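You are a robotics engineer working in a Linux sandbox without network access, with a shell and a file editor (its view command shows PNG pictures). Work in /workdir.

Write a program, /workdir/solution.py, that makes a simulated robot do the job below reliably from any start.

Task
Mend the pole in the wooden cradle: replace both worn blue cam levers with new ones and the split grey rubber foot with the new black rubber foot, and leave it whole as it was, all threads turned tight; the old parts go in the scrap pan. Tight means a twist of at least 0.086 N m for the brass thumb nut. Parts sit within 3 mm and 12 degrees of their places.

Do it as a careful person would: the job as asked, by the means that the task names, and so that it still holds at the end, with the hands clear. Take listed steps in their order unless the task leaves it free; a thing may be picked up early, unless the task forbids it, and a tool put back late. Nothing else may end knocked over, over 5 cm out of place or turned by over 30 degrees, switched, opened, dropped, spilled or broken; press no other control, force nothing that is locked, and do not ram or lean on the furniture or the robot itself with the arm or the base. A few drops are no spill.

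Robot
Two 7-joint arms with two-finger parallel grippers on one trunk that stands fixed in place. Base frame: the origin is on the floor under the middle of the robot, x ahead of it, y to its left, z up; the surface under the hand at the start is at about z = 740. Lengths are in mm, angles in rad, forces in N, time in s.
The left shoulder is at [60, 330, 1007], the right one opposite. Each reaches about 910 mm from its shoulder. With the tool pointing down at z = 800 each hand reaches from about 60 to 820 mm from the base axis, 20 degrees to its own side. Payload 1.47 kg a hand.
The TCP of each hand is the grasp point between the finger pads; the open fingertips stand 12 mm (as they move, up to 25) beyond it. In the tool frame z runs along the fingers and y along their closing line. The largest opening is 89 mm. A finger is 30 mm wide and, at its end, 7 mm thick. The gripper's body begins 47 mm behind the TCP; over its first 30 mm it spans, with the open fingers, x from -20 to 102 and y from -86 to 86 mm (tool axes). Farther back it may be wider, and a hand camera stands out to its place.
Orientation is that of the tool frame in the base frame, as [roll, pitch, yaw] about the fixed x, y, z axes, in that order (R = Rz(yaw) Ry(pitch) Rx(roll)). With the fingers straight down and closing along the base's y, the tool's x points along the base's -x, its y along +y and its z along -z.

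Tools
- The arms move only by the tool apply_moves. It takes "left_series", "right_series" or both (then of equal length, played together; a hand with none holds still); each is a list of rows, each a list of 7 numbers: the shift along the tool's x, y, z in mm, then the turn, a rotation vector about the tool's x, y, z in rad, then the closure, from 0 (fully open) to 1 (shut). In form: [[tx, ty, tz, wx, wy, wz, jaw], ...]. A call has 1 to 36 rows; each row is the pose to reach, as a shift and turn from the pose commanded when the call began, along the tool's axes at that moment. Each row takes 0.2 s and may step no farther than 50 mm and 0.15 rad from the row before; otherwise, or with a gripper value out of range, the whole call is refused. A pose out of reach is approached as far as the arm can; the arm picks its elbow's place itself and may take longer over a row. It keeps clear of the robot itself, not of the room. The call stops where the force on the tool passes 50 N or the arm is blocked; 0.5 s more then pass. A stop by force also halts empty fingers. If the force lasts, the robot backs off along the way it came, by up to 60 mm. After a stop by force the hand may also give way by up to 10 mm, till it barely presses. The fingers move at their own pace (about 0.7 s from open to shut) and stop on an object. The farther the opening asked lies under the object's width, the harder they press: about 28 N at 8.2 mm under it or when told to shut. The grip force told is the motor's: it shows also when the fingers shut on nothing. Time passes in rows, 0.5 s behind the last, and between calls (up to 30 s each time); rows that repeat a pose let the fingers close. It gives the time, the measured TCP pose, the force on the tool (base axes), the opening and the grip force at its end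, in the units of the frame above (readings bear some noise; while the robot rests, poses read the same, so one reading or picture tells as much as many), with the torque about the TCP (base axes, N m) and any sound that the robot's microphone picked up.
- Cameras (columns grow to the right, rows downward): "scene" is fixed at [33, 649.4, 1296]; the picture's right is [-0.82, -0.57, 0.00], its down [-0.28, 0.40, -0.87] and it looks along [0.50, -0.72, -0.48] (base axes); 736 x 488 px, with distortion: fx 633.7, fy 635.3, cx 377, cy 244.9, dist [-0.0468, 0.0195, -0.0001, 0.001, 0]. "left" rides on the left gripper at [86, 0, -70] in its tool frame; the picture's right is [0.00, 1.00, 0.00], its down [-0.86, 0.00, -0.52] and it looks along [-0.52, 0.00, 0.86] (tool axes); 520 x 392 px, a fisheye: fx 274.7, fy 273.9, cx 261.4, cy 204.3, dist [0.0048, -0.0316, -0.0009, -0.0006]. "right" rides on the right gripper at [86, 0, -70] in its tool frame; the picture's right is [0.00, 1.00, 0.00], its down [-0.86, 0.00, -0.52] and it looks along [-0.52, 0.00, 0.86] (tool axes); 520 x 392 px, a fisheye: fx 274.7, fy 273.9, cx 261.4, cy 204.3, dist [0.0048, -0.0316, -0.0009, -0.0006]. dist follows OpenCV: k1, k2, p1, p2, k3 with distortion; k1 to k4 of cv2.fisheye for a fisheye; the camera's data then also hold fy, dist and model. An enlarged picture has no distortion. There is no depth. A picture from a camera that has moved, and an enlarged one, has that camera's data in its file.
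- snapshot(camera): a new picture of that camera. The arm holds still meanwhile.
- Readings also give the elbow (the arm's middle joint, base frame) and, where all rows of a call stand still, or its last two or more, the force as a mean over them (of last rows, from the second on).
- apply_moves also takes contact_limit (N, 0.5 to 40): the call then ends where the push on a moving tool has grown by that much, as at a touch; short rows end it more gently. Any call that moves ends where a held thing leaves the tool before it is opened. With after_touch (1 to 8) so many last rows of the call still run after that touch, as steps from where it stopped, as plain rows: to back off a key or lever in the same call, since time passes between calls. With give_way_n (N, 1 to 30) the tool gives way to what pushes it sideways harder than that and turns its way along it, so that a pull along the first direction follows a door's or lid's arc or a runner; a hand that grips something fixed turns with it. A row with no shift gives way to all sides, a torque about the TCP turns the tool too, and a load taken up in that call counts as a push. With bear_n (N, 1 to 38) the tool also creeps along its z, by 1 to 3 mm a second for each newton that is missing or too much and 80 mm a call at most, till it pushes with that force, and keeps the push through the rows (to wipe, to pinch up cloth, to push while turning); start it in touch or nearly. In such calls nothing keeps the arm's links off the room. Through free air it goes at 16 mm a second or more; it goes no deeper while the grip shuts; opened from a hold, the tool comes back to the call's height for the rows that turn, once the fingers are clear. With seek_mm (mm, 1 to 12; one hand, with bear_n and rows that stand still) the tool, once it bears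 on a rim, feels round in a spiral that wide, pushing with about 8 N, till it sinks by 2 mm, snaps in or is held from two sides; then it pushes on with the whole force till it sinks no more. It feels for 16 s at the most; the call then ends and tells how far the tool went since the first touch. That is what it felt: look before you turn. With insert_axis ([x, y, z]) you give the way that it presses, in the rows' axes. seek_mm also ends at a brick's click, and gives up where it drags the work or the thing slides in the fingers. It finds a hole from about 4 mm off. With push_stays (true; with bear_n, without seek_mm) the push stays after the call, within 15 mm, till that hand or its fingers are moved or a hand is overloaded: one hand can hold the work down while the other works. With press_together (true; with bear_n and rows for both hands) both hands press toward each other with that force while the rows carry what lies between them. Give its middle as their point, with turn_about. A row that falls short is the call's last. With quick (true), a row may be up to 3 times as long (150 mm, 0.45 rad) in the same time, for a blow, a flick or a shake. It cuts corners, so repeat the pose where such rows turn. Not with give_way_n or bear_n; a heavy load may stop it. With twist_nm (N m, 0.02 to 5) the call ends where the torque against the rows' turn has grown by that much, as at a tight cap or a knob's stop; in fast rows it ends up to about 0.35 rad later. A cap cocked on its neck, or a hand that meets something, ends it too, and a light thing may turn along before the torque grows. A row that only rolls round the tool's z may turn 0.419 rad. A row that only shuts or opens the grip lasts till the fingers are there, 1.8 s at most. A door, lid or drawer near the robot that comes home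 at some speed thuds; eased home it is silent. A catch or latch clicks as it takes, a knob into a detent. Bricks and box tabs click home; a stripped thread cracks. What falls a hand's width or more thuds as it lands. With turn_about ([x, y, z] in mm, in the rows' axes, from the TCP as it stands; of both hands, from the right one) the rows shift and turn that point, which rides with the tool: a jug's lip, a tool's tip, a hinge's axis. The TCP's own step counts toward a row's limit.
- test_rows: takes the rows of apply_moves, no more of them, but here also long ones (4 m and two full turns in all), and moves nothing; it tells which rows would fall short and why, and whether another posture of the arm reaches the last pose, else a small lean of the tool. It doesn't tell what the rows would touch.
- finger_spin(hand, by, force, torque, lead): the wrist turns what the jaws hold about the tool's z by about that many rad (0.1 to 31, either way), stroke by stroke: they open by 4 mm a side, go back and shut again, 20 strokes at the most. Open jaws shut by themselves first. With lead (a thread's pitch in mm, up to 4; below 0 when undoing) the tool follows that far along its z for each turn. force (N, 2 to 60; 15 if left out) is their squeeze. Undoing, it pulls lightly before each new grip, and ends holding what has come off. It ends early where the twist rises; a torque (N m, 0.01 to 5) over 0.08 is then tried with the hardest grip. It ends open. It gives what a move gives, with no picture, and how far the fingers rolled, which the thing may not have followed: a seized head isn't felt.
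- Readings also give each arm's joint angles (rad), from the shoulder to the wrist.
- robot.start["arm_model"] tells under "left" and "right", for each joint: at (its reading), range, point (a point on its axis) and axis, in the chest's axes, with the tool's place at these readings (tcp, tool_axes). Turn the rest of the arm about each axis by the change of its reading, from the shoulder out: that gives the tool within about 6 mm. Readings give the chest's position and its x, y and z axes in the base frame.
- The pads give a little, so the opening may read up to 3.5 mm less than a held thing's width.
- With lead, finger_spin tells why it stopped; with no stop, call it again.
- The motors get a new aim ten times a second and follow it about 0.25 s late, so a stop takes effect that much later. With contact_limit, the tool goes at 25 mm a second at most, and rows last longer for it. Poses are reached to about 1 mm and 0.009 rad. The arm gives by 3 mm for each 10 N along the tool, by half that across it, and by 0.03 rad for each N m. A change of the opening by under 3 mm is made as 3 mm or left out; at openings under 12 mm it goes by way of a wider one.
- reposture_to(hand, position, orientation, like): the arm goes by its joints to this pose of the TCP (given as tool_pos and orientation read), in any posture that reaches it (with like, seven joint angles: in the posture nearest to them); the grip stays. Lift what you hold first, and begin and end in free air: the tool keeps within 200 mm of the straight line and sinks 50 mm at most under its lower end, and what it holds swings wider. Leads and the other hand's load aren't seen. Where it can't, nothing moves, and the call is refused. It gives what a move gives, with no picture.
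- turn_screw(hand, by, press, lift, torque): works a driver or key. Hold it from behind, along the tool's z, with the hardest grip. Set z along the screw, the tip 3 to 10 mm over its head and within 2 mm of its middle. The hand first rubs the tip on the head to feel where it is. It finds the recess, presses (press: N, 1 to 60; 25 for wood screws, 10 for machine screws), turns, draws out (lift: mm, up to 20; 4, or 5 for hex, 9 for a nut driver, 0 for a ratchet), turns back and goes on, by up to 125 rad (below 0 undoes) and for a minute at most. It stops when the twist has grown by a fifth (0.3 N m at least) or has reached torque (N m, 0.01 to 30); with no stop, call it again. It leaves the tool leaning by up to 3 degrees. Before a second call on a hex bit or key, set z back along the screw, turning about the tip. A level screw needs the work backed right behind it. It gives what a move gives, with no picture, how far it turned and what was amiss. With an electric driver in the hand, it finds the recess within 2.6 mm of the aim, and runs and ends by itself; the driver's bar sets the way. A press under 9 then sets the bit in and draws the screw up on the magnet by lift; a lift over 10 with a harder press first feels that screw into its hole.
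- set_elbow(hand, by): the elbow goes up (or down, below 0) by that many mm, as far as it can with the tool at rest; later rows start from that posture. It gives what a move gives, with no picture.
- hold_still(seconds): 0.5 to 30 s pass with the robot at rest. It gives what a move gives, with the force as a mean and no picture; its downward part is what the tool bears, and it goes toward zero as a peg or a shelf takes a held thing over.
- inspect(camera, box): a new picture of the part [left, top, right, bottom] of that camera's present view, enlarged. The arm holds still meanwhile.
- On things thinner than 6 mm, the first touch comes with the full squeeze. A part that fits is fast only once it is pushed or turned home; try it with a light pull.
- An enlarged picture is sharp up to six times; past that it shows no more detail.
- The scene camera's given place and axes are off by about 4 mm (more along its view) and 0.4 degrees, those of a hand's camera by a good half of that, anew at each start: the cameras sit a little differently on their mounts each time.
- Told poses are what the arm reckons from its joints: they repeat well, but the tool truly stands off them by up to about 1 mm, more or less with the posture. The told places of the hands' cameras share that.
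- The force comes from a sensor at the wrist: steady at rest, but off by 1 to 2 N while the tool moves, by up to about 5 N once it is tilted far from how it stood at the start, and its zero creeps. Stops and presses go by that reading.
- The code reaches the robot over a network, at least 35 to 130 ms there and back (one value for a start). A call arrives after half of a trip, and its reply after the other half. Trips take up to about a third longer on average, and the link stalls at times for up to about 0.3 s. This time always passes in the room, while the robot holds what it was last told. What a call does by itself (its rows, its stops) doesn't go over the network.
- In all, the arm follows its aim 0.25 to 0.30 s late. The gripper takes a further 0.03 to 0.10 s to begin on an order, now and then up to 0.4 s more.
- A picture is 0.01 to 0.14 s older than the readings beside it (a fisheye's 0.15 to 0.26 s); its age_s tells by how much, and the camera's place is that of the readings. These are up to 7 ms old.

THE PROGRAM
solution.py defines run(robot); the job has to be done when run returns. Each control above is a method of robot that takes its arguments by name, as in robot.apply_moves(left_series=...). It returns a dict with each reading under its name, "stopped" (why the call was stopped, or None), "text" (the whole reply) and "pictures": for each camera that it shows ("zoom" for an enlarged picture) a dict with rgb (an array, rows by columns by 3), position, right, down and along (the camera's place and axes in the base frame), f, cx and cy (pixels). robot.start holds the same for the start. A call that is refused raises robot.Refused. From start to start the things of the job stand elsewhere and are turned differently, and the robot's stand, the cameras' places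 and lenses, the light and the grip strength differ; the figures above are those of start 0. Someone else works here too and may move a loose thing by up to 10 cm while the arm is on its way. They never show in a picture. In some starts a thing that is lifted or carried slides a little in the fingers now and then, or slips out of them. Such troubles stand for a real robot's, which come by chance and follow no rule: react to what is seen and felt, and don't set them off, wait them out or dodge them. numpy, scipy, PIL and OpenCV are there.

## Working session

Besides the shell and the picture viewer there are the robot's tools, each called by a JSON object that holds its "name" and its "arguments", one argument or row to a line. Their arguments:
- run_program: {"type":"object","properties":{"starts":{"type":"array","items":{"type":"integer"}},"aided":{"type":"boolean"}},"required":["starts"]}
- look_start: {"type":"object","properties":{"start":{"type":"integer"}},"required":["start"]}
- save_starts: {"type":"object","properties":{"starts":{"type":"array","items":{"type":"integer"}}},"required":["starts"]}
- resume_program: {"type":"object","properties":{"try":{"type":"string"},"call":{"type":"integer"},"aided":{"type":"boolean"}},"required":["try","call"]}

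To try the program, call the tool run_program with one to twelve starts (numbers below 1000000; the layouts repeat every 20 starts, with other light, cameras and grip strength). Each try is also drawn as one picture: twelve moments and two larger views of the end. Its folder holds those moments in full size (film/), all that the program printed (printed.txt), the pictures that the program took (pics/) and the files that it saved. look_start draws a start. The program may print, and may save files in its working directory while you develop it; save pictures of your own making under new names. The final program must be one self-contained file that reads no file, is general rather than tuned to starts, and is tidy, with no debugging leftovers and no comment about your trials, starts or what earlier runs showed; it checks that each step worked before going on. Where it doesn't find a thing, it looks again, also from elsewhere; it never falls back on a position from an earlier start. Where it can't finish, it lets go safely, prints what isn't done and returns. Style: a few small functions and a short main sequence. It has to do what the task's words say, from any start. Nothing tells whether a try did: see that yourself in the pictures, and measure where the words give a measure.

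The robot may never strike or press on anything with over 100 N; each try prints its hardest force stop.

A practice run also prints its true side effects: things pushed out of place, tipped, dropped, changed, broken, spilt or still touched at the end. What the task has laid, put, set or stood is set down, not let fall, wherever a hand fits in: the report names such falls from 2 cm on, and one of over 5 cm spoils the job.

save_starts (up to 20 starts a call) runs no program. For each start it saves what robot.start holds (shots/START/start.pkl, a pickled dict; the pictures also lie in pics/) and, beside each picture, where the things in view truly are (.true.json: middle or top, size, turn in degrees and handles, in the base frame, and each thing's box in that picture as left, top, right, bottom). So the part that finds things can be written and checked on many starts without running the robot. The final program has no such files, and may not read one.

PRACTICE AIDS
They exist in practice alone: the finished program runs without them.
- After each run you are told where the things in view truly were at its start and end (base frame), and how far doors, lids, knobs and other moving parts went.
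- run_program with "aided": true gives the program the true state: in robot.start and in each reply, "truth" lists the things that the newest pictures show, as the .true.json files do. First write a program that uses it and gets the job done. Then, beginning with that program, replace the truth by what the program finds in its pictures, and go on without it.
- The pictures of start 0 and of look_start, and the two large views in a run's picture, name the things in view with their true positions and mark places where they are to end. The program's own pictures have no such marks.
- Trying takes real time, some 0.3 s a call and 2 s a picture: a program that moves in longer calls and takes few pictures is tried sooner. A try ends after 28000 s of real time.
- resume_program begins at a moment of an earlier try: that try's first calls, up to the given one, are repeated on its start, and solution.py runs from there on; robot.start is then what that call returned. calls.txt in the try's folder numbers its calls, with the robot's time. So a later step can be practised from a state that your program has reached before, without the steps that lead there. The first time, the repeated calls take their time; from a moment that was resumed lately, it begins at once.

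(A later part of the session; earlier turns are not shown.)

```bash
cd /workdir && ls && wc -l src/* && cat mk.sh && cat src/a_core.py src/b_vision.py
```

```text
dev.py
ld.py
lib0.py
mk.sh
mont.py
pics
runs
shots
solution.py
src
start0
tmp
vt.py
  122 src/a_core.py
  124 src/b_vision.py
  139 src/c_arm.py
  458 src/d_job.py
   42 src/t_collect.py
   33 src/t_twist.py
   31 src/z_debug.py
  949 total
cd /workdir/src && cat a_core.py b_vision.py c_arm.py d_job.py z_debug.py $1 > ../solution.py && python3 -c "import ast;ast.parse(open('../solution.py').read())"
"""Mend the hire pole: two new cam levers and a new rubber foot, the old parts into the scrap pan.

Lengths are in mm, angles in rad, forces in N. The hand cameras find everything. They are first
calibrated on the two brass nuts, since a stud leaves only about 1 mm of play.
"""
import cv2
import numpy as np
from scipy.optimize import least_squares
from scipy.spatial.transform import Rotation

UP = np.array([0.0, 0.0, 1.0])

# The robot.
JAWS = 89.0                 # largest opening
FINGERTIP = 25.2            # fingertips beyond the TCP, at narrow openings
CAMERA = (86.0, 70.0)       # a hand camera, beside and above the TCP
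REACH = 690.0               # from the shoulder, seen from above, with the tool pointing down
POSTURE = [0.4, -0.75, -0.2, 2.55, -0.15, 1.3, -1.3]
TABLE = 740.0

# The pole. Places count from the top of the tight nut nearest the foot: across, toward the handle, up.
STUD_SPACING = 75.0
BOARD, LUG, STUD_TOP = -56.0, -21.0, -4.0
TUBE_GRIP, FOOT_SEAT = (22.0, 210.0, -24.0), (22.0, -129.0, -24.0)
LEVER_PEGS, FOOT_REST, PAN_SIDE = [(-78.0, 165.0, -45.5), (-78.0, 265.0, -45.5)], (-78.0, -35.0, -44.5), (-60.0, -285.0, -20.0)
LEVER_SHUT, LEVER_SAG = -0.105, 0.19     # a lever's turn against the pole, and its droop without a nut
PADDLE = np.array([4.35, 37.0, 0.0])     # from the lever's eye
NUT_RING, LEVER_RING, STUD_RING = (2.73, 7.5), (2.9, 7.7), (1.5,)
PITCH, THREAD = 0.8, 5.0
TIGHT = 0.086                            # N m
STROKE = (0.3, 2.8)                      # the left hand's yaws between which it turns a nut


class Trouble(Exception):
    """A step did not work and cannot be put right."""


class Slipped(Exception):
    """The carried thing has left the fingers."""


# ---------------------------------------------------------------- geometry

def turn(axis, angle):
    return Rotation.from_euler(axis, angle).as_matrix()


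def tool_axes(yaw, lean=0.0):
    """Fingers down, turned by yaw about the vertical and leaned about their closing line."""
    return turn('z', yaw) @ np.diag([-1.0, 1.0, -1.0]) @ turn('y', lean)


def wrap(angle):
    return (angle + np.pi) % (2 * np.pi) - np.pi


def bearing(direction):
    return float(np.arctan2(direction[1], direction[0]))


def at_height(point, z):
    return np.array([point[0], point[1], z], float)


def apart(a, b):
    """The distance between two points, seen from above."""
    return float(np.hypot(a[0] - b[0], a[1] - b[1]))


class Pole:
    """The pole's frame, from the tops of its two nuts."""

    def __init__(self, nuts):
        self.origin, self.heading = nuts[0], bearing(nuts[1] - nuts[0])
        self.axes = turn('z', self.heading - np.pi / 2)

    def at(self, across, along, up):
        return self.origin + self.axes @ [across, along, up]

    def local(self, points):
        return (points - self.origin) @ self.axes

    def stud(self, index, up=0.0):
        return self.at(0, index * STUD_SPACING, up)


class View:
    """A picture of a hand camera. mount corrects the camera's told place: a shift and a turn, in tool axes."""

    def __init__(self, picture, tool, mount):
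        self.picture, self.tool = picture, tool
        self.eye = np.array(picture['position'], float) + tool @ mount[:3]
        self.axes = (tool @ Rotation.from_rotvec(mount[3:]).as_matrix() @ tool.T
                     @ np.column_stack([picture['right'], picture['down'], picture['along']]))

    def pixels(self, points):
        pic = self.picture
        local = (np.atleast_2d(points) - self.eye) @ self.axes
        xy = local[:, :2] / np.maximum(local[:, 2:], 1e-3)
        if pic.get('model') == 'fisheye':
            radius = np.linalg.norm(xy, axis=1, keepdims=True) + 1e-12
            angle = np.minimum(np.arctan(radius), 1.3)
            xy = xy / radius * angle * np.polyval([*pic['dist'][::-1], 1], angle ** 2)
        return xy * [pic['f'], pic.get('fy', pic['f'])] + [pic['cx'], pic['cy']]

    def sample(self, points):
        """The colours at a grid of points, and which of them the picture shows."""
        uv = self.pixels(points.reshape(-1, 3)).reshape(*points.shape[:2], 2).astype(np.float32)
        rgb = np.asarray(self.picture['rgb'], np.float32)
        seen = (uv >= 0).all(2) & (uv <= [rgb.shape[1] - 1, rgb.shape[0] - 1]).all(2)
        return cv2.remap(rgb, uv[..., 0], uv[..., 1], cv2.INTER_LINEAR, borderMode=cv2.BORDER_REPLICATE), seen

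    def slide(self, points, z):
        """The points at height z on the lines of sight through these points."""
        return self.eye + (points - self.eye) * (z - self.eye[2]) / (points[..., 2:] - self.eye[2])


def crossing(sightings):
    """Where the lines of sight through (view, point) pairs meet."""
    rays = [(point - view.eye) / np.linalg.norm(point - view.eye) for view, point in sightings]
    across = [np.eye(3) - np.outer(ray, ray) for ray in rays]
    return np.linalg.solve(sum(across), sum(a @ view.eye for a, (view, _) in zip(across, sightings)))


# ---------------------------------------------------------------- finding things in pictures

def slopes(image):
    """The image's gradient, as complex numbers."""
    down, right = np.gradient(image, axis=(0, 1))
    return right + 1j * down


class Plan:
    """A view seen from above: a level square, half mm to each side of middle, at grain mm a pixel."""

    def __init__(self, view, middle, half, grain):
        ticks = np.arange(-round(half / grain), round(half / grain) + 1) * grain
        self.grain = grain
        self.points = middle + np.dstack([*np.meshgrid(ticks, ticks), np.zeros((len(ticks),) * 2)])
        self.distance = np.linalg.norm(self.points - middle, axis=2)
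        rgb, self.seen = view.sample(self.points)
        self.level = np.log(cv2.GaussianBlur(rgb, (0, 0), 1.0) + 12)

    def blue(self):
        red, green, blue = self.level.transpose(2, 0, 1)
        return (blue - red > 0.5) & (blue - green > 0.25) & self.seen

    def correlate(self, field, pattern):
        """How well the complex pattern, centred on each pixel, agrees with the complex field (1 at most)."""
        field, pattern = field * self.seen, pattern / np.abs(pattern).sum()
        return sum(cv2.filter2D(part(field).astype(np.float32), -1, part(pattern).astype(np.float32),
                                borderType=cv2.BORDER_CONSTANT) for part in (np.real, np.imag))

    def ring_scores(self, radii):
        """For each pixel, how much of the circles of these radii about it lies on edges."""
        slope = slopes(self.level)
        field = (slope ** 2).sum(2) / ((np.abs(slope) ** 2).sum(2) + 0.035 ** 2)
        ticks = np.arange(-int(max(radii) / self.grain) - 2, int(max(radii) / self.grain) + 3)
        offset = ticks + 1j * ticks[:, None]
        weight = sum(np.maximum(0, 1 - np.abs(np.abs(offset) - r / self.grain)) / r for r in radii)
        return self.correlate(field, weight * np.exp(2j * np.angle(offset)))

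    def peaks(self, scores, count=1, spacing=1.0):
        """The best places as (score, point), at least spacing apart."""
        scores, found = scores.astype(np.float32), []
        for _ in range(count):
            row, column = np.unravel_index(scores.argmax(), scores.shape)
            found.append((float(scores[row, column]), self.points[row, column]))
            cv2.circle(scores, (int(column), int(row)), int(spacing / self.grain), -1.0, -1)
        return found


def fit_circle(view, middle, radius):
    """Fit a level circle to the edges near a guess. Gives its middle and the share of it that was seen."""
    angles = np.linspace(0, 2 * np.pi, 90, endpoint=False)
    rays = np.column_stack([np.cos(angles), np.sin(angles), np.zeros(90)])
    model = rays + UP
    for width in (0.6, 0.35):
        ticks = radius + np.linspace(-width, width, 41)
        rgb, seen = view.sample(middle + rays[:, None] * ticks[:, None])
        steep = np.linalg.norm(np.gradient(cv2.GaussianBlur(np.sqrt(rgb + 12), (9, 1), 0), axis=1), axis=2)
        crest = np.maximum(steep - 0.7 * steep.max(1, keepdims=True), 1e-9)
        edge = crest @ ticks / crest.sum(1)
        good = seen.all(1) & (np.abs(steep.argmax(1) - 20) < 18)
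        if good.sum() < 20:
            return middle, 0.0
        fit = least_squares(lambda p: (model @ p - edge)[good], [0, 0, radius], loss='cauchy', f_scale=0.04).x
        middle, radius = middle + at_height(fit, 0), fit[2]
    return middle, float(np.mean(good & (np.abs(model @ fit - edge) < 0.1)))


def find_ring(view, guess, radii, within):
    """The middle of a level ring near guess, at the height of guess, or None."""
    plan = Plan(view, guess, within + max(radii) + 1, min(0.2, min(radii) / 12))
    score, middle = plan.peaks(plan.ring_scores(radii) - (plan.distance > within))[0]
    middle, share = fit_circle(view, middle, radii[0])
    log('ring', radii[0], 'score', score, 'share', share, 'off', middle - guess)
    return middle if score > 0.4 and share > 0.5 else None


def prism(corners, low, high):
    return np.array([(x, y, z) for x, y in corners for z in (low, high)], float)


def lathe(*sections):
    """A body turned about its z axis, from its (z, radius) sections."""
    angles = np.linspace(0, 2 * np.pi, 32, endpoint=False)
    return np.array([(r * np.cos(a), r * np.sin(a), z) for z, r in sections for a in angles])


class Shape:
    """A part's convex pieces, and the mix of log red, green and blue in which it stands out from the board."""

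    def __init__(self, pieces, contrast):
        self.pieces, self.contrast = pieces, np.array(contrast, np.float32)
        self.radius = 1.4 * np.linalg.norm(np.vstack(pieces), axis=1).max()

    def outline(self, view, origin, axes, grain):
        """Its silhouette in a plan about its origin."""
        half = int(self.radius / grain) + 3
        mask = np.zeros((8 * half + 4,) * 2, np.uint8)
        for piece in self.pieces:
            flat = (view.slide(origin + piece @ axes.T, origin[2]) - origin)[:, :2]
            cv2.fillConvexPoly(mask, cv2.convexHull(np.int32(4 * (flat / grain + half) + 2)), 255)
        mask = cv2.resize(mask, None, fx=0.25, fy=0.25, interpolation=cv2.INTER_AREA)
        return cv2.GaussianBlur(mask.astype(np.float32), (0, 0), 0.7)

    def match(self, view, guess, attitudes, within, grain, allowed=None):
        """Its best fit near guess, over the attitudes, as (score, origin, axes)."""
        plan = Plan(view, guess, within + self.radius, grain)
        slope = slopes(plan.level @ self.contrast)
        field = slope / np.hypot(np.abs(slope), 0.04)
        barred = (plan.distance > within) | (~allowed(plan.points) if allowed else False)
        fits = [(*plan.peaks(plan.correlate(field, slopes(self.outline(view, guess, axes, grain))) - barred)[0], axes)
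                for axes in attitudes]
        return max(fits, key=lambda fit: fit[0])

    def refine(self, view, origin, axes):
        return self.match(view, origin, [turn('z', a) @ axes for a in np.linspace(-0.1, 0.1, 11)], 2.5, 0.3)


LEVER = [lathe((-4.5, 7.8), (4.5, 7.8)), prism([(-4.9, 5.8), (4.1, 6.8), (6.9, 30), (2.1, 30)], -4, 4),
         prism([(1.8, 29.9), (7, 29.9), (7, 44.2), (1.8, 44.2)], -4.5, 13.5)]
FOOT = [piece[:, [0, 2, 1]] for piece in (lathe((18, 8.9), (-7, 10.3)), lathe((-7, 10.3), (-11, 11.5), (-15, 11.2), (-18, 8)))]
NEW_LEVER, OLD_LEVER = Shape(LEVER, [1, 0, 0]), Shape(LEVER, [-1, 0, 1])
NEW_FOOT, NUT = Shape(FOOT, [0, -1, 0]), Shape([lathe((-6, 7.7), (6, 7.7))], [1, 0, -1])
```

```bash
cd /workdir && cat src/c_arm.py src/z_debug.py
```

```text
# ---------------------------------------------------------------- arms

class Arm:
    """One arm with its camera. Rows count from the pose last commanded, so that pose (the aim) is tracked."""

    def __init__(self, robot, side):
        self.robot, self.side, self.reply = robot, side, robot.start
        self.sign = 1 if side == 'left' else -1
        self.shoulder = np.array(robot.start['arm_model'][side]['point'][0]) + robot.start['chest position']
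        self.home = self.shoulder + [240, 120 * self.sign, 0]
        self.lens, self.lens_pose, self.mount = robot.start['pictures'][side], (self.pos, self.axes), np.zeros(6)
        self.pole = None                # the pole's frame as this arm's camera sees it
        self.safe = TABLE + 140         # the height at which the hand clears the work
        self.opening, self.load = JAWS, None
        self.aim_from_readings()

    def read(self, name):
        return np.array(self.reply[f'{self.side}_{name}'], float)

    @property
    def pos(self):
        return self.read('tool_pos')

    @property
    def axes(self):
        return Rotation.from_euler('xyz', self.read('orientation')).as_matrix()

    def aim_from_readings(self):
        wrist = self.sign * (self.read('joint angles')[6] + 2.6)
        self.aim, self.aim_axes = self.pos, self.axes
        self.yaw, self.lean = wrist + wrap(bearing(self.axes[:, 1]) - np.pi / 2 - wrist), 0.0

    def wrist_yaw(self, yaw):
        """The same direction as yaw, within the wrist's range."""
        return 2.6 * self.sign + wrap(yaw - 2.6 * self.sign)

    def reaches(self, points, margin=0.0):
        return np.linalg.norm((points - self.shoulder)[..., :2], axis=-1) < REACH - margin

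    def within_reach(self, point):
        """The point itself, or the nearest one that the hand reaches."""
        return point + max(0.0, 1 - REACH / apart(point, self.shoulder)) * at_height(self.shoulder - point, 0)

    def follow(self, poses, **limits):
        """Play poses (position, yaw, lean, opening), a row each. True if a limit ended the call early."""
        rows = [[*(self.aim_axes.T @ (pos - self.aim)),
                 *Rotation.from_matrix(self.aim_axes.T @ tool_axes(yaw, lean)).as_rotvec(), 1 - opening / JAWS]
                for pos, yaw, lean, opening in poses]
        self.reply = self.robot.apply_moves(**{self.side + '_series': np.array(rows).tolist()}, **limits)
        log_move(self, poses, limits)
        start, (self.aim, self.yaw, self.lean, self.opening) = self.aim, poses[-1]
        way, self.aim_axes, stopped = self.aim - start, tool_axes(self.yaw, self.lean), bool(self.reply['stopped'])
        if stopped and 'contact_limit' in limits and way @ way > 0.01:
            self.aim = start + way * ((self.pos - start) @ way) / (way @ way)
        elif stopped or 'out of reach' in self.reply['text']:
            self.aim_from_readings()
        if self.load and (self.read('opening') < self.load / 2 or stopped and not limits):
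            self.load = None
            raise Slipped
        return stopped

    def move(self, pos=None, yaw=None, lean=None, opening=None, step=35.0, twist=0.14, rest=0, **limits):
        """Go straight to a pose, by step and twist a row, and rest there for some rows."""
        start = np.r_[self.aim, self.yaw, self.lean]
        end = np.r_[self.aim if pos is None else pos, self.yaw if yaw is None else yaw,
                    self.lean if lean is None else lean]
        opening, way = self.opening if opening is None else opening, end - start
        count = int(np.ceil(max(np.linalg.norm(way[:3]) / step, np.linalg.norm(way[3:]) / twist, 1)))
        poses = [(q[:3], q[3], q[4], opening) for q in [*np.linspace(start, end, count + 1)[1:], *[end] * rest]]
        per_call = 36 if abs(way[3]) < 3 else int(2.9 / twist)
        return any(self.follow(poses[i:i + per_call], **limits) for i in range(0, len(poses), per_call))

    def trim(self):
        """At rest in free air the arm stands at its aim, give or take its friction: correct the aim's drift."""
        drift = Rotation.from_matrix(self.axes @ self.aim_axes.T).as_rotvec()
        self.aim_axes = Rotation.from_rotvec(0.1 * drift).as_matrix() @ self.aim_axes
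        self.aim = self.aim + 0.25 * (self.pos - self.aim)

    def rise(self):
        if self.aim[2] < self.safe - 2:
            self.move(at_height(self.aim, self.safe), step=20)

    def travel(self, point, yaw=None, opening=None):
        """Go over the work to above point (or to point, if it is higher)."""
        self.rise()
        point = at_height(point, max(point[2], self.safe))
        if not self.reaches(point, -20):
            raise Trouble(f'the {self.side} hand cannot reach {point.round()}')
        if self.move(point, None if yaw is None else self.wrist_yaw(yaw), 0.0, opening, rest=2):
            raise Trouble(f'the {self.side} arm was stopped on its way')
        self.trim()

    def park(self):
        self.travel(self.home, self.sign * np.pi / 2)

    def get_ready(self):
        """Go home in a posture that leaves the wrist free to turn."""
        self.yaw, self.aim, self.aim_axes = self.sign * np.pi / 2, self.home, tool_axes(self.sign * np.pi / 2)
        self.reply = self.robot.reposture_to(hand=self.side, position=self.aim.tolist(), like=POSTURE,
                                             orientation=Rotation.from_matrix(self.aim_axes).as_euler('xyz').tolist())

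    def settle(self, point):
        """Come down to a point in free air."""
        self.move(point, step=12, rest=1)
        self.trim()

    def lower(self, z, force=2.0):
        """Feel down to the height z. True if something was touched on the way."""
        return self.move(at_height(self.aim, z), step=1.5, contact_limit=force)

    def grip(self):
        self.move(opening=0.0, rest=1)
        return float(self.read('opening'))

    def release(self, opening):
        self.load = None
        self.move(opening=opening, rest=1)

    def face(self, point, yaw, above=0.0, opening=None):
        """Bring the camera to where it looks steeply down on point, clear of the fingers."""
        z = max(self.safe, point[2] + above)
        aside = CAMERA[0] - 0.27 * (z + CAMERA[1] - point[2])
        self.travel(self.within_reach(at_height(point, z) - aside * tool_axes(yaw)[:, 0]), yaw, opening)

    def snapshot(self):
        return View(self.robot.snapshot(camera=self.side)['pictures'][self.side], self.axes, self.mount)

    def close_up(self, point, half):
        """An enlarged picture of what lies within half of point."""
        then_pos, then_axes = self.lens_pose
        view = View(self.lens, then_axes, self.mount)
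        point = then_pos + then_axes @ self.axes.T @ (point - self.pos)
        size = np.array(self.lens['rgb'].shape[1::-1])
        span = np.clip(self.lens['f'] * half / np.linalg.norm(point - view.eye), 40, size[1] / 2 - 1)
        middle = np.clip(view.pixels(point)[0], span, size - span)
        reply = self.robot.inspect(camera=self.side, box=[int(v) for v in (*(middle - span), *(middle + span))])
        return log_view(self, View(reply['pictures']['zoom'], self.axes, self.mount))


import pickle, atexit
_LOG, _VIEWS, _T = open('log.txt', 'w', buffering=1), [], [0, 0]
def _f(x):
    if isinstance(x, (float, np.floating)): return f'{x:.2f}'
    if isinstance(x, np.ndarray): return '[' + ' '.join(f'{v:.1f}' for v in x.ravel()) + ']'
    return str(x)
def log(*a): print(f'{_T[0]:6.1f} v{len(_VIEWS) - 1}', *map(_f, a), file=_LOG)
def log_move(arm, poses, limits):
    r = arm.reply; _T[0] = r['t']
    print(f"{r['t']:6.1f}   ~{arm.side[0]}", _f(arm.pos), 'e', _f(arm.pos - poses[-1][0]), 'y', _f(float(poses[-1][1])), 'F', _f(arm.read('ft_force')), 'op', r[arm.side + '_opening'], len(poses), (r['stopped'] or '')[:260], r.get('heard', ''), file=_LOG)
    if r.get('heard') or (r['stopped'] and not limits) or 'out of reach' in r['text']: log('EVENT', arm.side, arm.pos, r.get('heard'), r['stopped'], 'out of reach' in r['text'])
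def log_view(arm, view):
    _VIEWS.append(dict(side=arm.side, tool=view.tool, pos=arm.pos, mount=arm.mount, pic={k: v for k, v in view.picture.items() if k != 'rgb'}, jpg=cv2.imencode('.png', np.asarray(view.picture['rgb'], np.uint8)[:, :, ::-1])[1]))
    return view
def log_image(name, plan, a, b):
    im = np.clip(np.exp(plan.level) - 12, 0, 255).astype(np.uint8)[:, :, ::-1].copy(); im[a, 0] = 200; im[b, 2] = 255
    cv2.imwrite(f'{name}_{int(_T[0])}.png', im)
_snap = Arm.snapshot
Arm.snapshot = lambda self: log_view(self, _snap(self))
_run = run
def run(robot):
    try: _run(robot)
    except (Trouble, Slipped) as e:
        import traceback
        where = [f.name for f in traceback.extract_tb(e.__traceback__)][2:]
        log('FAILED', repr(e), where); print('FAILED', repr(e), where, _T[0])
        robot.hold_still(seconds=2)
        for c in ('left', 'right', 'scene'): robot.snapshot(camera=c)
    finally: pickle.dump(_VIEWS, open('views.pkl', 'wb'))
```

```bash
cd /workdir && cat src/d_job.py
```

```text
# ---------------------------------------------------------------- the pole and the cameras

def wide_views(left, right):
    """Pictures of the whole bench: those of the start, then new ones from several places."""
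    for arm in (left, right):
        yield View(arm.lens, arm.lens_pose[1], arm.mount)
    for y in (150, 400, -100):
        left.travel(np.array([420, y, TABLE + 330]), 0.3)
        yield left.snapshot()


def pair_of_nuts(view, middle):
    """The tops of the two nuts near middle, the one toward the foot first, or None."""
    plan = Plan(view, middle, 100, 0.35)
    rings = [(s, p) for s, p in plan.peaks(plan.ring_scores(NUT_RING), 6, 10) if s > 0.3]
    if not plan.blue().any():
        return None
    levers = plan.points[plan.blue()].mean(0)
    pairs = [(sa + sb, a, b) for sa, a in rings for sb, b in rings
             if abs(apart(a, b) - STUD_SPACING) < 8 and 8 < apart(levers, a + (b - a) * 0.5) < 40 and apart(levers, b) < apart(levers, a)]
    if not pairs:
        return None
    _, a, b = max(pairs, key=lambda pair: pair[0])
    log('nuts', _, a, b, levers)
    return view.eye + (np.array([a, b]) - view.eye) * STUD_SPACING / apart(a, b)


def find_nuts(left, right):
    """Find the blue levers from afar, and the nuts on them from close by."""
    for view in wide_views(left, right):
        plan = Plan(view, np.array([500, 80, TABLE + 60]), 400, 2)
        area, middle = plan.peaks(cv2.blur(plan.blue().astype(np.float32), (65, 65)) * 130 ** 2)[0]
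        if area < 150:
            continue
        middle = plan.points[plan.blue() & (np.linalg.norm(plan.points - middle, axis=2) < 100)].mean(0) + 10 * UP
        for yaw in (0.4, 1.6):
            left.face(middle, yaw, above=130)
            nuts = pair_of_nuts(left.close_up(middle, 95), middle)
            if nuts is not None:
                return nuts
    raise Trouble('the pole was not found')


def solve_mount(sightings, nuts, height_known):
    """The camera's mount and the nuts' tops that agree best with the sightings (view, nut, pixel)."""
    def tops(x):
        return np.column_stack([x[6:10].reshape(2, 2), [x[10]] * 2])

    def misses(x):
        seen = [(View(view.picture, view.tool, x[:6]).pixels(tops(x)[nut])[0] - pixel) * 1000 / view.picture['f']
                for view, nut, pixel in sightings]
        return np.r_[np.ravel(seen), x[:3] / 3, x[3:6] / 0.005, (x[10] - nuts[0, 2]) / (0.05 if height_known else 10)]

    fit = least_squares(misses, np.r_[np.zeros(6), nuts[:, :2].ravel(), nuts[0, 2]], loss='soft_l1', x_scale='jac')
    log('mount', fit.x[:3], fit.x[3:6] * 1000, tops(fit.x).ravel(), 'rms', fit.fun[:-7].std(), np.abs(fit.fun[:-7]).max())
    return fit.x[:6], tops(fit.x)


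def calibrate(arm, nuts, height_known):
    """Look at the nuts from all round, to find both them and how the camera sits on the hand."""
    arm.safe, sightings = nuts[0, 2] + 55, []
    for count, yaw in enumerate((0.4, 1.6, 2.8, 4.0, 3.4, 2.2, 1.0)):
        arm.travel(arm.within_reach(nuts.mean(0)), arm.sign * yaw, JAWS)
        view = arm.close_up(nuts.mean(0), 54)
        rings = [find_ring(view, nut, NUT_RING, 10) for nut in nuts]
        sightings += [(view, i, view.pixels(ring)[0]) for i, ring in enumerate(rings) if ring is not None]
        if len(sightings) >= 4:
            arm.mount, found = solve_mount(sightings, nuts, height_known)
            nuts = np.array([at_height(p, nuts[0, 2]) for p in found]) if height_known else found
        if len(sightings) >= 7:
            arm.pole = Pole(nuts)
            return sightings, nuts
    raise Trouble(f'the {arm.side} camera does not make out the nuts')


def free_spots(arm, wishes, room, users):
    """For each wished place, the nearest bare spot of the board with room about it that all users reach."""
    middle = np.mean(wishes, 0)
    arm.face(middle, arm.pole.heading - np.pi / 2 + 0.3 * arm.sign, above=190)
    plan = Plan(arm.snapshot(), middle, 240, 2)
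    across, along, _ = arm.pole.local(plan.points).transpose(2, 0, 1)
    bare = (np.abs(slopes(plan.level)).max(2) < 0.07) & plan.seen & (across > -130) & (across < 0)
    _, labels = cv2.connectedComponents(bare.astype(np.uint8), connectivity=4)
    bare &= labels == np.bincount(labels[bare], minlength=1).argmax()
    free = cv2.distanceTransform(bare.astype(np.uint8), cv2.DIST_L2, 5) * plan.grain > room
    for user in users:
        free &= user.reaches(plan.points, 30)
    log_image('free', plan, bare, free)
    spots = []
    for wish in wishes:
        if not free.any():
            raise Trouble('there is no room on the board to put a part down')
        spots.append(plan.points[free][np.linalg.norm(plan.points[free] - wish, axis=1).argmin()])
        free &= np.linalg.norm(plan.points - spots[-1], axis=2) > 2 * room
    return spots


def survey(left, right):
    """Find the pole and calibrate both cameras. One touch on the board settles all heights."""
    sightings, nuts = calibrate(left, find_nuts(left, right), False)
    spot, = free_spots(left, [left.pole.at(-65, 40, BOARD)], 25, [left])
    left.travel(spot, np.pi / 2, 0.0)
    left.move(spot + (FINGERTIP + 14) * UP)
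    if not left.lower(spot[2] + FINGERTIP - 12, 3.0):
        raise Trouble('the board is not where it was seen')
    nuts[:, 2] = left.pos[2] - FINGERTIP - BOARD
    left.mount, nuts = solve_mount(sightings, nuts, True)
    left.pole, left.safe = Pole(nuts), nuts[0, 2] + 55
    left.park()
    calibrate(right, nuts, True)
    right.park()


# ---------------------------------------------------------------- loose parts

class Part:
    """A loose part and where it was last known to be."""

    def __init__(self, name, shape, place):
        self.name, self.shape, self.place = name, shape, place


def look_for(arm, part):
    """Where the part lies, as (view, origin, axes): first where it was left, then all round."""
    pole = arm.pole
    attitudes = [turn('z', a) for a in np.arange(0, 2 * np.pi, 0.1 if part.shape is not NUT else 7)]
    yaw = pole.heading - (np.pi if part.shape is NEW_FOOT else 0)

    def off_the_pole(points):
        return np.abs(pole.local(points)[..., 0] - 15) > 25

    def candidates():
        yield part.place
        for shift in ((0, 0), (0, 140), (0, -140), (-110, 0), (110, 0)):
            middle = part.place + pole.axes @ [*shift, 0]
            arm.face(middle, yaw, above=190)
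            score, place, _ = part.shape.match(arm.snapshot(), middle, attitudes, 125, 1.0, off_the_pole)
            log('wide', part.name, score, place)
            if score > 0.55:
                yield place

    for place in candidates():
        arm.face(place, yaw)
        view = arm.close_up(place, part.shape.radius + 8)
        score, origin, axes = part.shape.refine(view, *part.shape.match(view, place, attitudes, 14, 0.7)[1:])
        log('close', part.name, score, origin, bearing(axes[:, 1]))
        if score > 0.6:
            return view, origin, axes
    raise Trouble(f'the {part.name} was not found')


def ring_from_two_sides(arm, view, guess, radii):
    """The ring near guess, by view and by a second look from farther off, or None."""
    first = find_ring(view, guess, radii, 4)
    if first is None:
        return None
    arm.travel(arm.within_reach(first + 10 * arm.axes[:, 0]))
    other = arm.close_up(first, 20)
    second = find_ring(other, first, radii, 6)
    return None if second is None else crossing([(view, first), (other, second)])


def take(arm, part):
    """Find the part and pick it up. Gives its origin in the tool's frame."""
    for _ in range(4):
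        view, origin, axes = look_for(arm, part)
        part.place, heading = origin, bearing(axes[:, 1])
        if part.shape is NEW_FOOT:
            point, yaw, width, opening = origin + axes @ [0, -5, 18.5], heading + np.pi, 17.0, 45
        else:
            radii, top = (NUT_RING, 6.0) if part.shape is NUT else (LEVER_RING, 4.5)
            ring = ring_from_two_sides(arm, view, origin + top * UP, radii)
            if ring is None:
                continue
            origin = ring - top * UP
            if part.shape is NUT:
                point, yaw, width, opening = ring + 17.5 * UP, STROKE[1], 15.5, 28
            else:
                point, yaw, width, opening = origin + axes @ PADDLE + 29.8 * UP, heading, 5.5, 24
        log('take', part.name, origin, point, yaw)
        arm.travel(point, yaw, opening)
        arm.settle(point + 12 * UP)
        if not arm.lower(point[2], 3.0) and abs(arm.grip() - width) < 3:
            arm.load, held = width, arm.axes.T @ (origin - arm.pos)
            arm.move(arm.aim + 14 * UP, step=3)
            return held
        arm.release(opening)
    raise Trouble(f'the {part.name} could not be picked up')


def set_down(arm, point, yaw, held, drop, opening):
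    """Put the carried thing down with its point held (tool frame) on point, feeling for the last drop mm."""
    target = point - tool_axes(yaw) @ held
    arm.travel(target, yaw)
    arm.move(target + drop * UP, step=15)
    if not arm.lower(target[2] - drop):
        raise Trouble('nothing was felt under the part in the hand')
    arm.release(opening)
    arm.rise()


def find_pan(arm):
    """The middle of the scrap pan's rim."""
    for shift in ((0, 0), (-120, 0), (0, -140), (120, 0), (0, 140)):
        middle = arm.pole.at(*np.add(PAN_SIDE, (*shift, 0)))
        arm.face(middle, arm.pole.heading - np.pi, above=230)
        plan = Plan(arm.snapshot(), middle, 260, 2)
        score, pan = plan.peaks(plan.ring_scores([63]))[0]
        log('pan', score, pan)
        if score > 0.55:
            return pan
    raise Trouble('the scrap pan was not found')


def scrap(arm, held, aside, opening):
    """Lay the carried thing in the pan, aside mm from its middle."""
    pan = find_pan(arm)
    set_down(arm, pan + arm.pole.axes @ [aside, 0, -34], arm.pole.heading - np.pi, held, 28, opening)


# ---------------------------------------------------------------- nuts

def measure_nut(arm, guess):
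    """The top of the nut under the hand, seen from both ends of a stroke."""
    sightings = []
    for yaw in sorted(STROKE, key=lambda y: abs(y - arm.yaw)) + [np.mean(STROKE)]:
        arm.move(yaw=yaw, twist=0.4, rest=2)
        view = arm.close_up(guess, 18)
        ring = find_ring(view, guess, NUT_RING, 8)
        sightings += [] if ring is None else [(view, ring)]
        if len(sightings) == 2:
            log('nut top', crossing(sightings), crossing(sightings) - arm.pole.origin)
            return crossing(sightings)
    raise Trouble('a nut is not on its stud')


def spin_nut(arm, top, rise):
    """Turn the nut whose top is at top, stroke by stroke, till it should have risen (or sunk) by rise."""
    start, end = STROKE if rise > 0 else STROKE[::-1]
    lead = PITCH * (end - start) / (2 * np.pi) * UP
    for count in range(int(np.ceil(rise / lead[2]))):
        point = top + 17.3 * UP + count * lead
        arm.move(point, start, opening=26, twist=0.4, rest=1)
        poses = [(point + share * lead, start + share * (end - start), 0, 0) for share in (0, *np.linspace(0, 1, 8), 1, 1)]
        arm.follow(poses + [(point + lead, end, 0, 26)])


def unscrew(arm, index):
    """Run a nut up its thread till it rises no more, and lift it off. Gives its underside in the tool's frame."""
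    seat = arm.pole.stud(index)
    arm.travel(seat, STROKE[1], 26)
    top = measure_nut(arm, seat)
    arm.settle(top + 29 * UP)
    if arm.lower(top[2] + 17.3, 3.0):
        raise Trouble('the fingers do not get round the nut')
    for _ in range(6):
        last, to_go = top, seat[2] + THREAD - top[2]
        spin_nut(arm, top, max(to_go, 0.6))
        top = measure_nut(arm, top + max(to_go, 0) * UP)
        if top[2] - seat[2] > THREAD - 1 and top[2] - last[2] < 0.3:
            arm.move(top + 17.3 * UP, rest=1)
            arm.load = arm.grip()
            held = arm.axes.T @ (top - 12 * UP - arm.pos)
            arm.move(arm.aim + 9 * UP, step=1)
            return held
    raise Trouble('a nut does not come loose')


def tighten(arm, top):
    """Turn the nut down to its seat, then on in small steps till the twist, read at rest, is well over TIGHT."""
    for _ in range(12):
        arm.move(top + 17.3 * UP, STROKE[1], opening=26, twist=0.4, rest=1)
        zero, twists = arm.read('wrist_torque')[2], [0.0]
        arm.grip()
        seated = arm.move(yaw=STROKE[0] + 0.2, twist=0.1, twist_nm=TIGHT)
        while seated and len(twists) < 12 and min(twists[-2:]) < 1.5 * TIGHT:
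            arm.move(yaw=arm.yaw - 0.04, rest=1)
            twists.append(arm.read('wrist_torque')[2] - zero)
        log('tighten', seated, STROKE[1] - arm.yaw, np.array(twists) * 10)
        arm.release(26)
        if min(twists[-2:]) >= 1.5 * TIGHT:
            return
    raise Trouble('a nut does not turn tight')


def put_over_stud(arm, index, yaw, held, radii, thickness, sink):
    """Lower the held ring (its top at held, tool frame) until the stud has entered it by sink."""
    tip = arm.pole.stud(index, STUD_TOP)
    for _ in range(5):
        hover = tip + (thickness + 10) * UP - tool_axes(yaw) @ (held + [10, 0, 0])
        arm.travel(hover, yaw)
        arm.move(hover, step=12, rest=2)
        view = arm.close_up(hover + tool_axes(yaw) @ (held + [5, 0, 8]), 22)
        stud, ring = find_ring(view, tip, STUD_RING, 4), find_ring(view, arm.pos + arm.axes @ held, radii, 7)
        if stud is None or ring is None:
            continue
        held, tip = arm.axes.T @ (ring - arm.pos), stud
        level = tip + thickness * UP - arm.axes @ held
        arm.settle(level + 8 * UP)
        arm.move(level + 2 * UP)
        arm.lower(level[2] - sink - 3, 3.0)
        depth = level[2] - arm.pos[2]
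        log('over stud', held, 'miss', arm.pos - level, 'depth', depth, arm.read('ft_force'))
        if depth > sink - 1.2:
            return tip
        arm.move(arm.aim + (max(depth, 0) + 4) * UP, step=3)
    raise Trouble('a part does not go over its stud')


def screw_on(arm, nut, index):
    held = take(arm, nut)
    tip = put_over_stud(arm, index, STROKE[1], held - 6 * UP, NUT_RING, 12, 3)
    arm.release(26)
    seat = at_height(tip, arm.pole.origin[2])
    top = measure_nut(arm, seat + THREAD * UP)
    spin_nut(arm, top, seat[2] + 1.0 - top[2])
    tighten(arm, measure_nut(arm, seat + 0.7 * UP))
    if abs(measure_nut(arm, seat)[2] - seat[2]) > 1.0:
        raise Trouble('a nut is tight but not down on its lever')
    arm.rise()


# ---------------------------------------------------------------- levers

def hold_pole(arm, place, yaw, widths):
    """Take hold of the pole at a place on its axis."""
    point = arm.pole.at(*place) + 18 * UP
    arm.travel(point, yaw, 45)
    arm.settle(point + 22 * UP)
    if arm.lower(point[2], 4.0) or not widths[0] < arm.grip() < widths[1]:
        raise Trouble(f'the {arm.side} hand gets no hold of the pole')


def lever_on_stud(arm, shape, index, sag):
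    """The lever on a stud as (score, origin, axes)."""
    eye = arm.pole.stud(index, LUG + 4.5)
    arm.face(eye + 18 * arm.pole.axes[:, 1], arm.pole.heading)
    view = arm.close_up(eye + 18 * arm.pole.axes[:, 1], 45)
    attitudes = [arm.pole.axes @ turn('z', a) @ turn('x', -sag) for a in np.arange(-0.4, 1.2, 0.03)]
    fit = shape.match(view, eye, attitudes, 4, 0.35)
    log('on stud', fit[0], fit[1] - eye, wrap(bearing(fit[2][:, 1]) - arm.pole.heading))
    return fit


def pull_off_lever(arm, index):
    """Lift the old lever off its stud. Gives the middle of its underside in the tool's frame."""
    for _ in range(4):
        score, origin, axes = lever_on_stud(arm, OLD_LEVER, index, LEVER_SAG)
        if score < 0.5:
            continue
        paddle = origin + axes @ (PADDLE + 13.5 * UP)
        arm.travel(paddle, bearing(axes[:, 1]), 24)
        arm.settle(paddle + (FINGERTIP + 4) * UP)
        if arm.lower(paddle[2] + FINGERTIP - 8):
            arm.move(arm.aim + UP)
        if abs(arm.grip() - 5.5) < 2:
            arm.load, held, start = 5.5, arm.axes.T @ (origin + axes @ [2, 18, -9] - arm.pos), arm.aim
            if not arm.move(start + 22 * UP, step=1.5, contact_limit=8):
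                arm.rise()
                return held
            arm.move(start, step=3)
        arm.release(24)
    raise Trouble('an old lever does not come off its stud')


def scrap_lever(left, right, index):
    """The left hand lifts an old lever off while the right holds the pole, and hands it on by the board."""
    spot, = free_spots(left, [left.pole.at(-70, -100, BOARD)], 30, [left, right])
    left.travel(left.pole.stud(index) + 60 * left.pole.axes[:, 1], left.pole.heading)
    hold_pole(right, np.add(FOOT_SEAT, (0, -6, 0)), right.pole.heading, (19, 26))
    held = pull_off_lever(left, index)
    right.release(45)
    right.park()
    set_down(left, spot, left.pole.heading, held, 10, 20)
    left.park()
    held = take(right, Part('old lever', OLD_LEVER, spot + right.pole.axes @ [0, -18, 4.5]))
    scrap(right, held + [-18, 0, 4.5], -30 + 24 * index, 14)
    right.park()


def fit_lever(arm, lever, index):
    held = take(arm, lever)
    put_over_stud(arm, index, arm.pole.heading + LEVER_SHUT, held - 4.5 * UP, LEVER_RING, 9, STUD_TOP - LUG)
    arm.release(14)
    arm.rise()
    lever_on_stud(arm, NEW_LEVER, index, LEVER_SAG)


# ---------------------------------------------------------------- foot

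def strain(right, left, direction, way, limit):
    """Move the right hand along the pole by way, or up to a force, the left bearing what would shift the board."""
    start, start_left, heard = right.pos, left.aim, ''
    zero, zero_left = right.read('ft_force'), left.read('ft_force')
    for _ in range(60):
        right.move(right.aim + 3 * direction, rest=1)
        force, gone = (zero - right.read('ft_force')) @ direction, (right.pos - start) @ direction
        heard += str(right.reply.get('heard', ''))
        log('strain', force, gone, heard, (left.read('ft_force') - zero_left) @ direction, left.pos - start_left, right.read('opening'))
        if gone > way or force > limit or 'snap' in heard:
            break
        if force > 10 or apart(left.aim, start_left) > 1:
            left.move(rest=1)
            surplus = force - (left.read('ft_force') - zero_left) @ direction
            left.move(start_left if force < 5 else left.aim - 3 * direction * (surplus > 10), step=6)
    while apart(right.aim, right.pos) > 3 or apart(left.aim, start_left) > 1:
        for arm, end in ((right, right.pos), (left, start_left)):
            slack = (end - arm.aim) @ direction
            arm.move(arm.aim + np.clip(slack, -6, 6) * direction)
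    return heard


def change_foot(left, right):
    heading, along = right.pole.heading, right.pole.axes[:, 1]
    hold_pole(left, TUBE_GRIP, left.pole.heading, (15, 22))
    hold_pole(right, np.add(FOOT_SEAT, (0, -6, 0)), heading - np.pi, (19, 26))
    seat = right.pos
    strain(right, left, -along, 36, 44)
    if (seat - right.pos) @ along < 33:
        raise Trouble('the old foot does not come off')
    right.load = 17
    left.release(45)
    left.park()
    scrap(right, np.array([6, 0, 29.5]), 26, 32)
    held = take(right, Part('new foot', NEW_FOOT, right.pole.at(*FOOT_REST)))
    hold_pole(left, TUBE_GRIP, left.pole.heading, (15, 22))
    home = right.pole.at(*FOOT_SEAT) - tool_axes(heading - np.pi) @ held
    right.travel(home - 38 * along, heading - np.pi)
    right.settle(home - 38 * along)
    right.close_up(right.pos + right.axes @ held + 20 * along, 45)
    right.move(home - 6 * along, step=2, contact_limit=5)
    heard = strain(right, left, along, 30, 44)
    log('foot', right.pos - home, heard)
    for arm in (right, left):
        arm.release(45)
        arm.park()


# ---------------------------------------------------------------- the job

def run(robot):
    left, right = Arm(robot, 'left'), Arm(robot, 'right')
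    left.get_ready()
    right.get_ready()
    survey(left, right)
    pole, nuts = left.pole, []
    for index, spot in enumerate(free_spots(left, [pole.at(-70, 35, BOARD), pole.at(-70, 100, BOARD)], 25, [left])):
        set_down(left, spot, STROKE[1], unscrew(left, index), 8, 26)
        nuts.append(Part('nut', NUT, spot + 6 * UP))
    for index in (0, 1):
        scrap_lever(left, right, index)
    for index in (0, 1):
        fit_lever(left, Part('new lever', NEW_LEVER, pole.at(*LEVER_PEGS[index])), index)
    for index in (0, 1):
        screw_on(left, nuts[index], index)
    change_foot(left, right)
```

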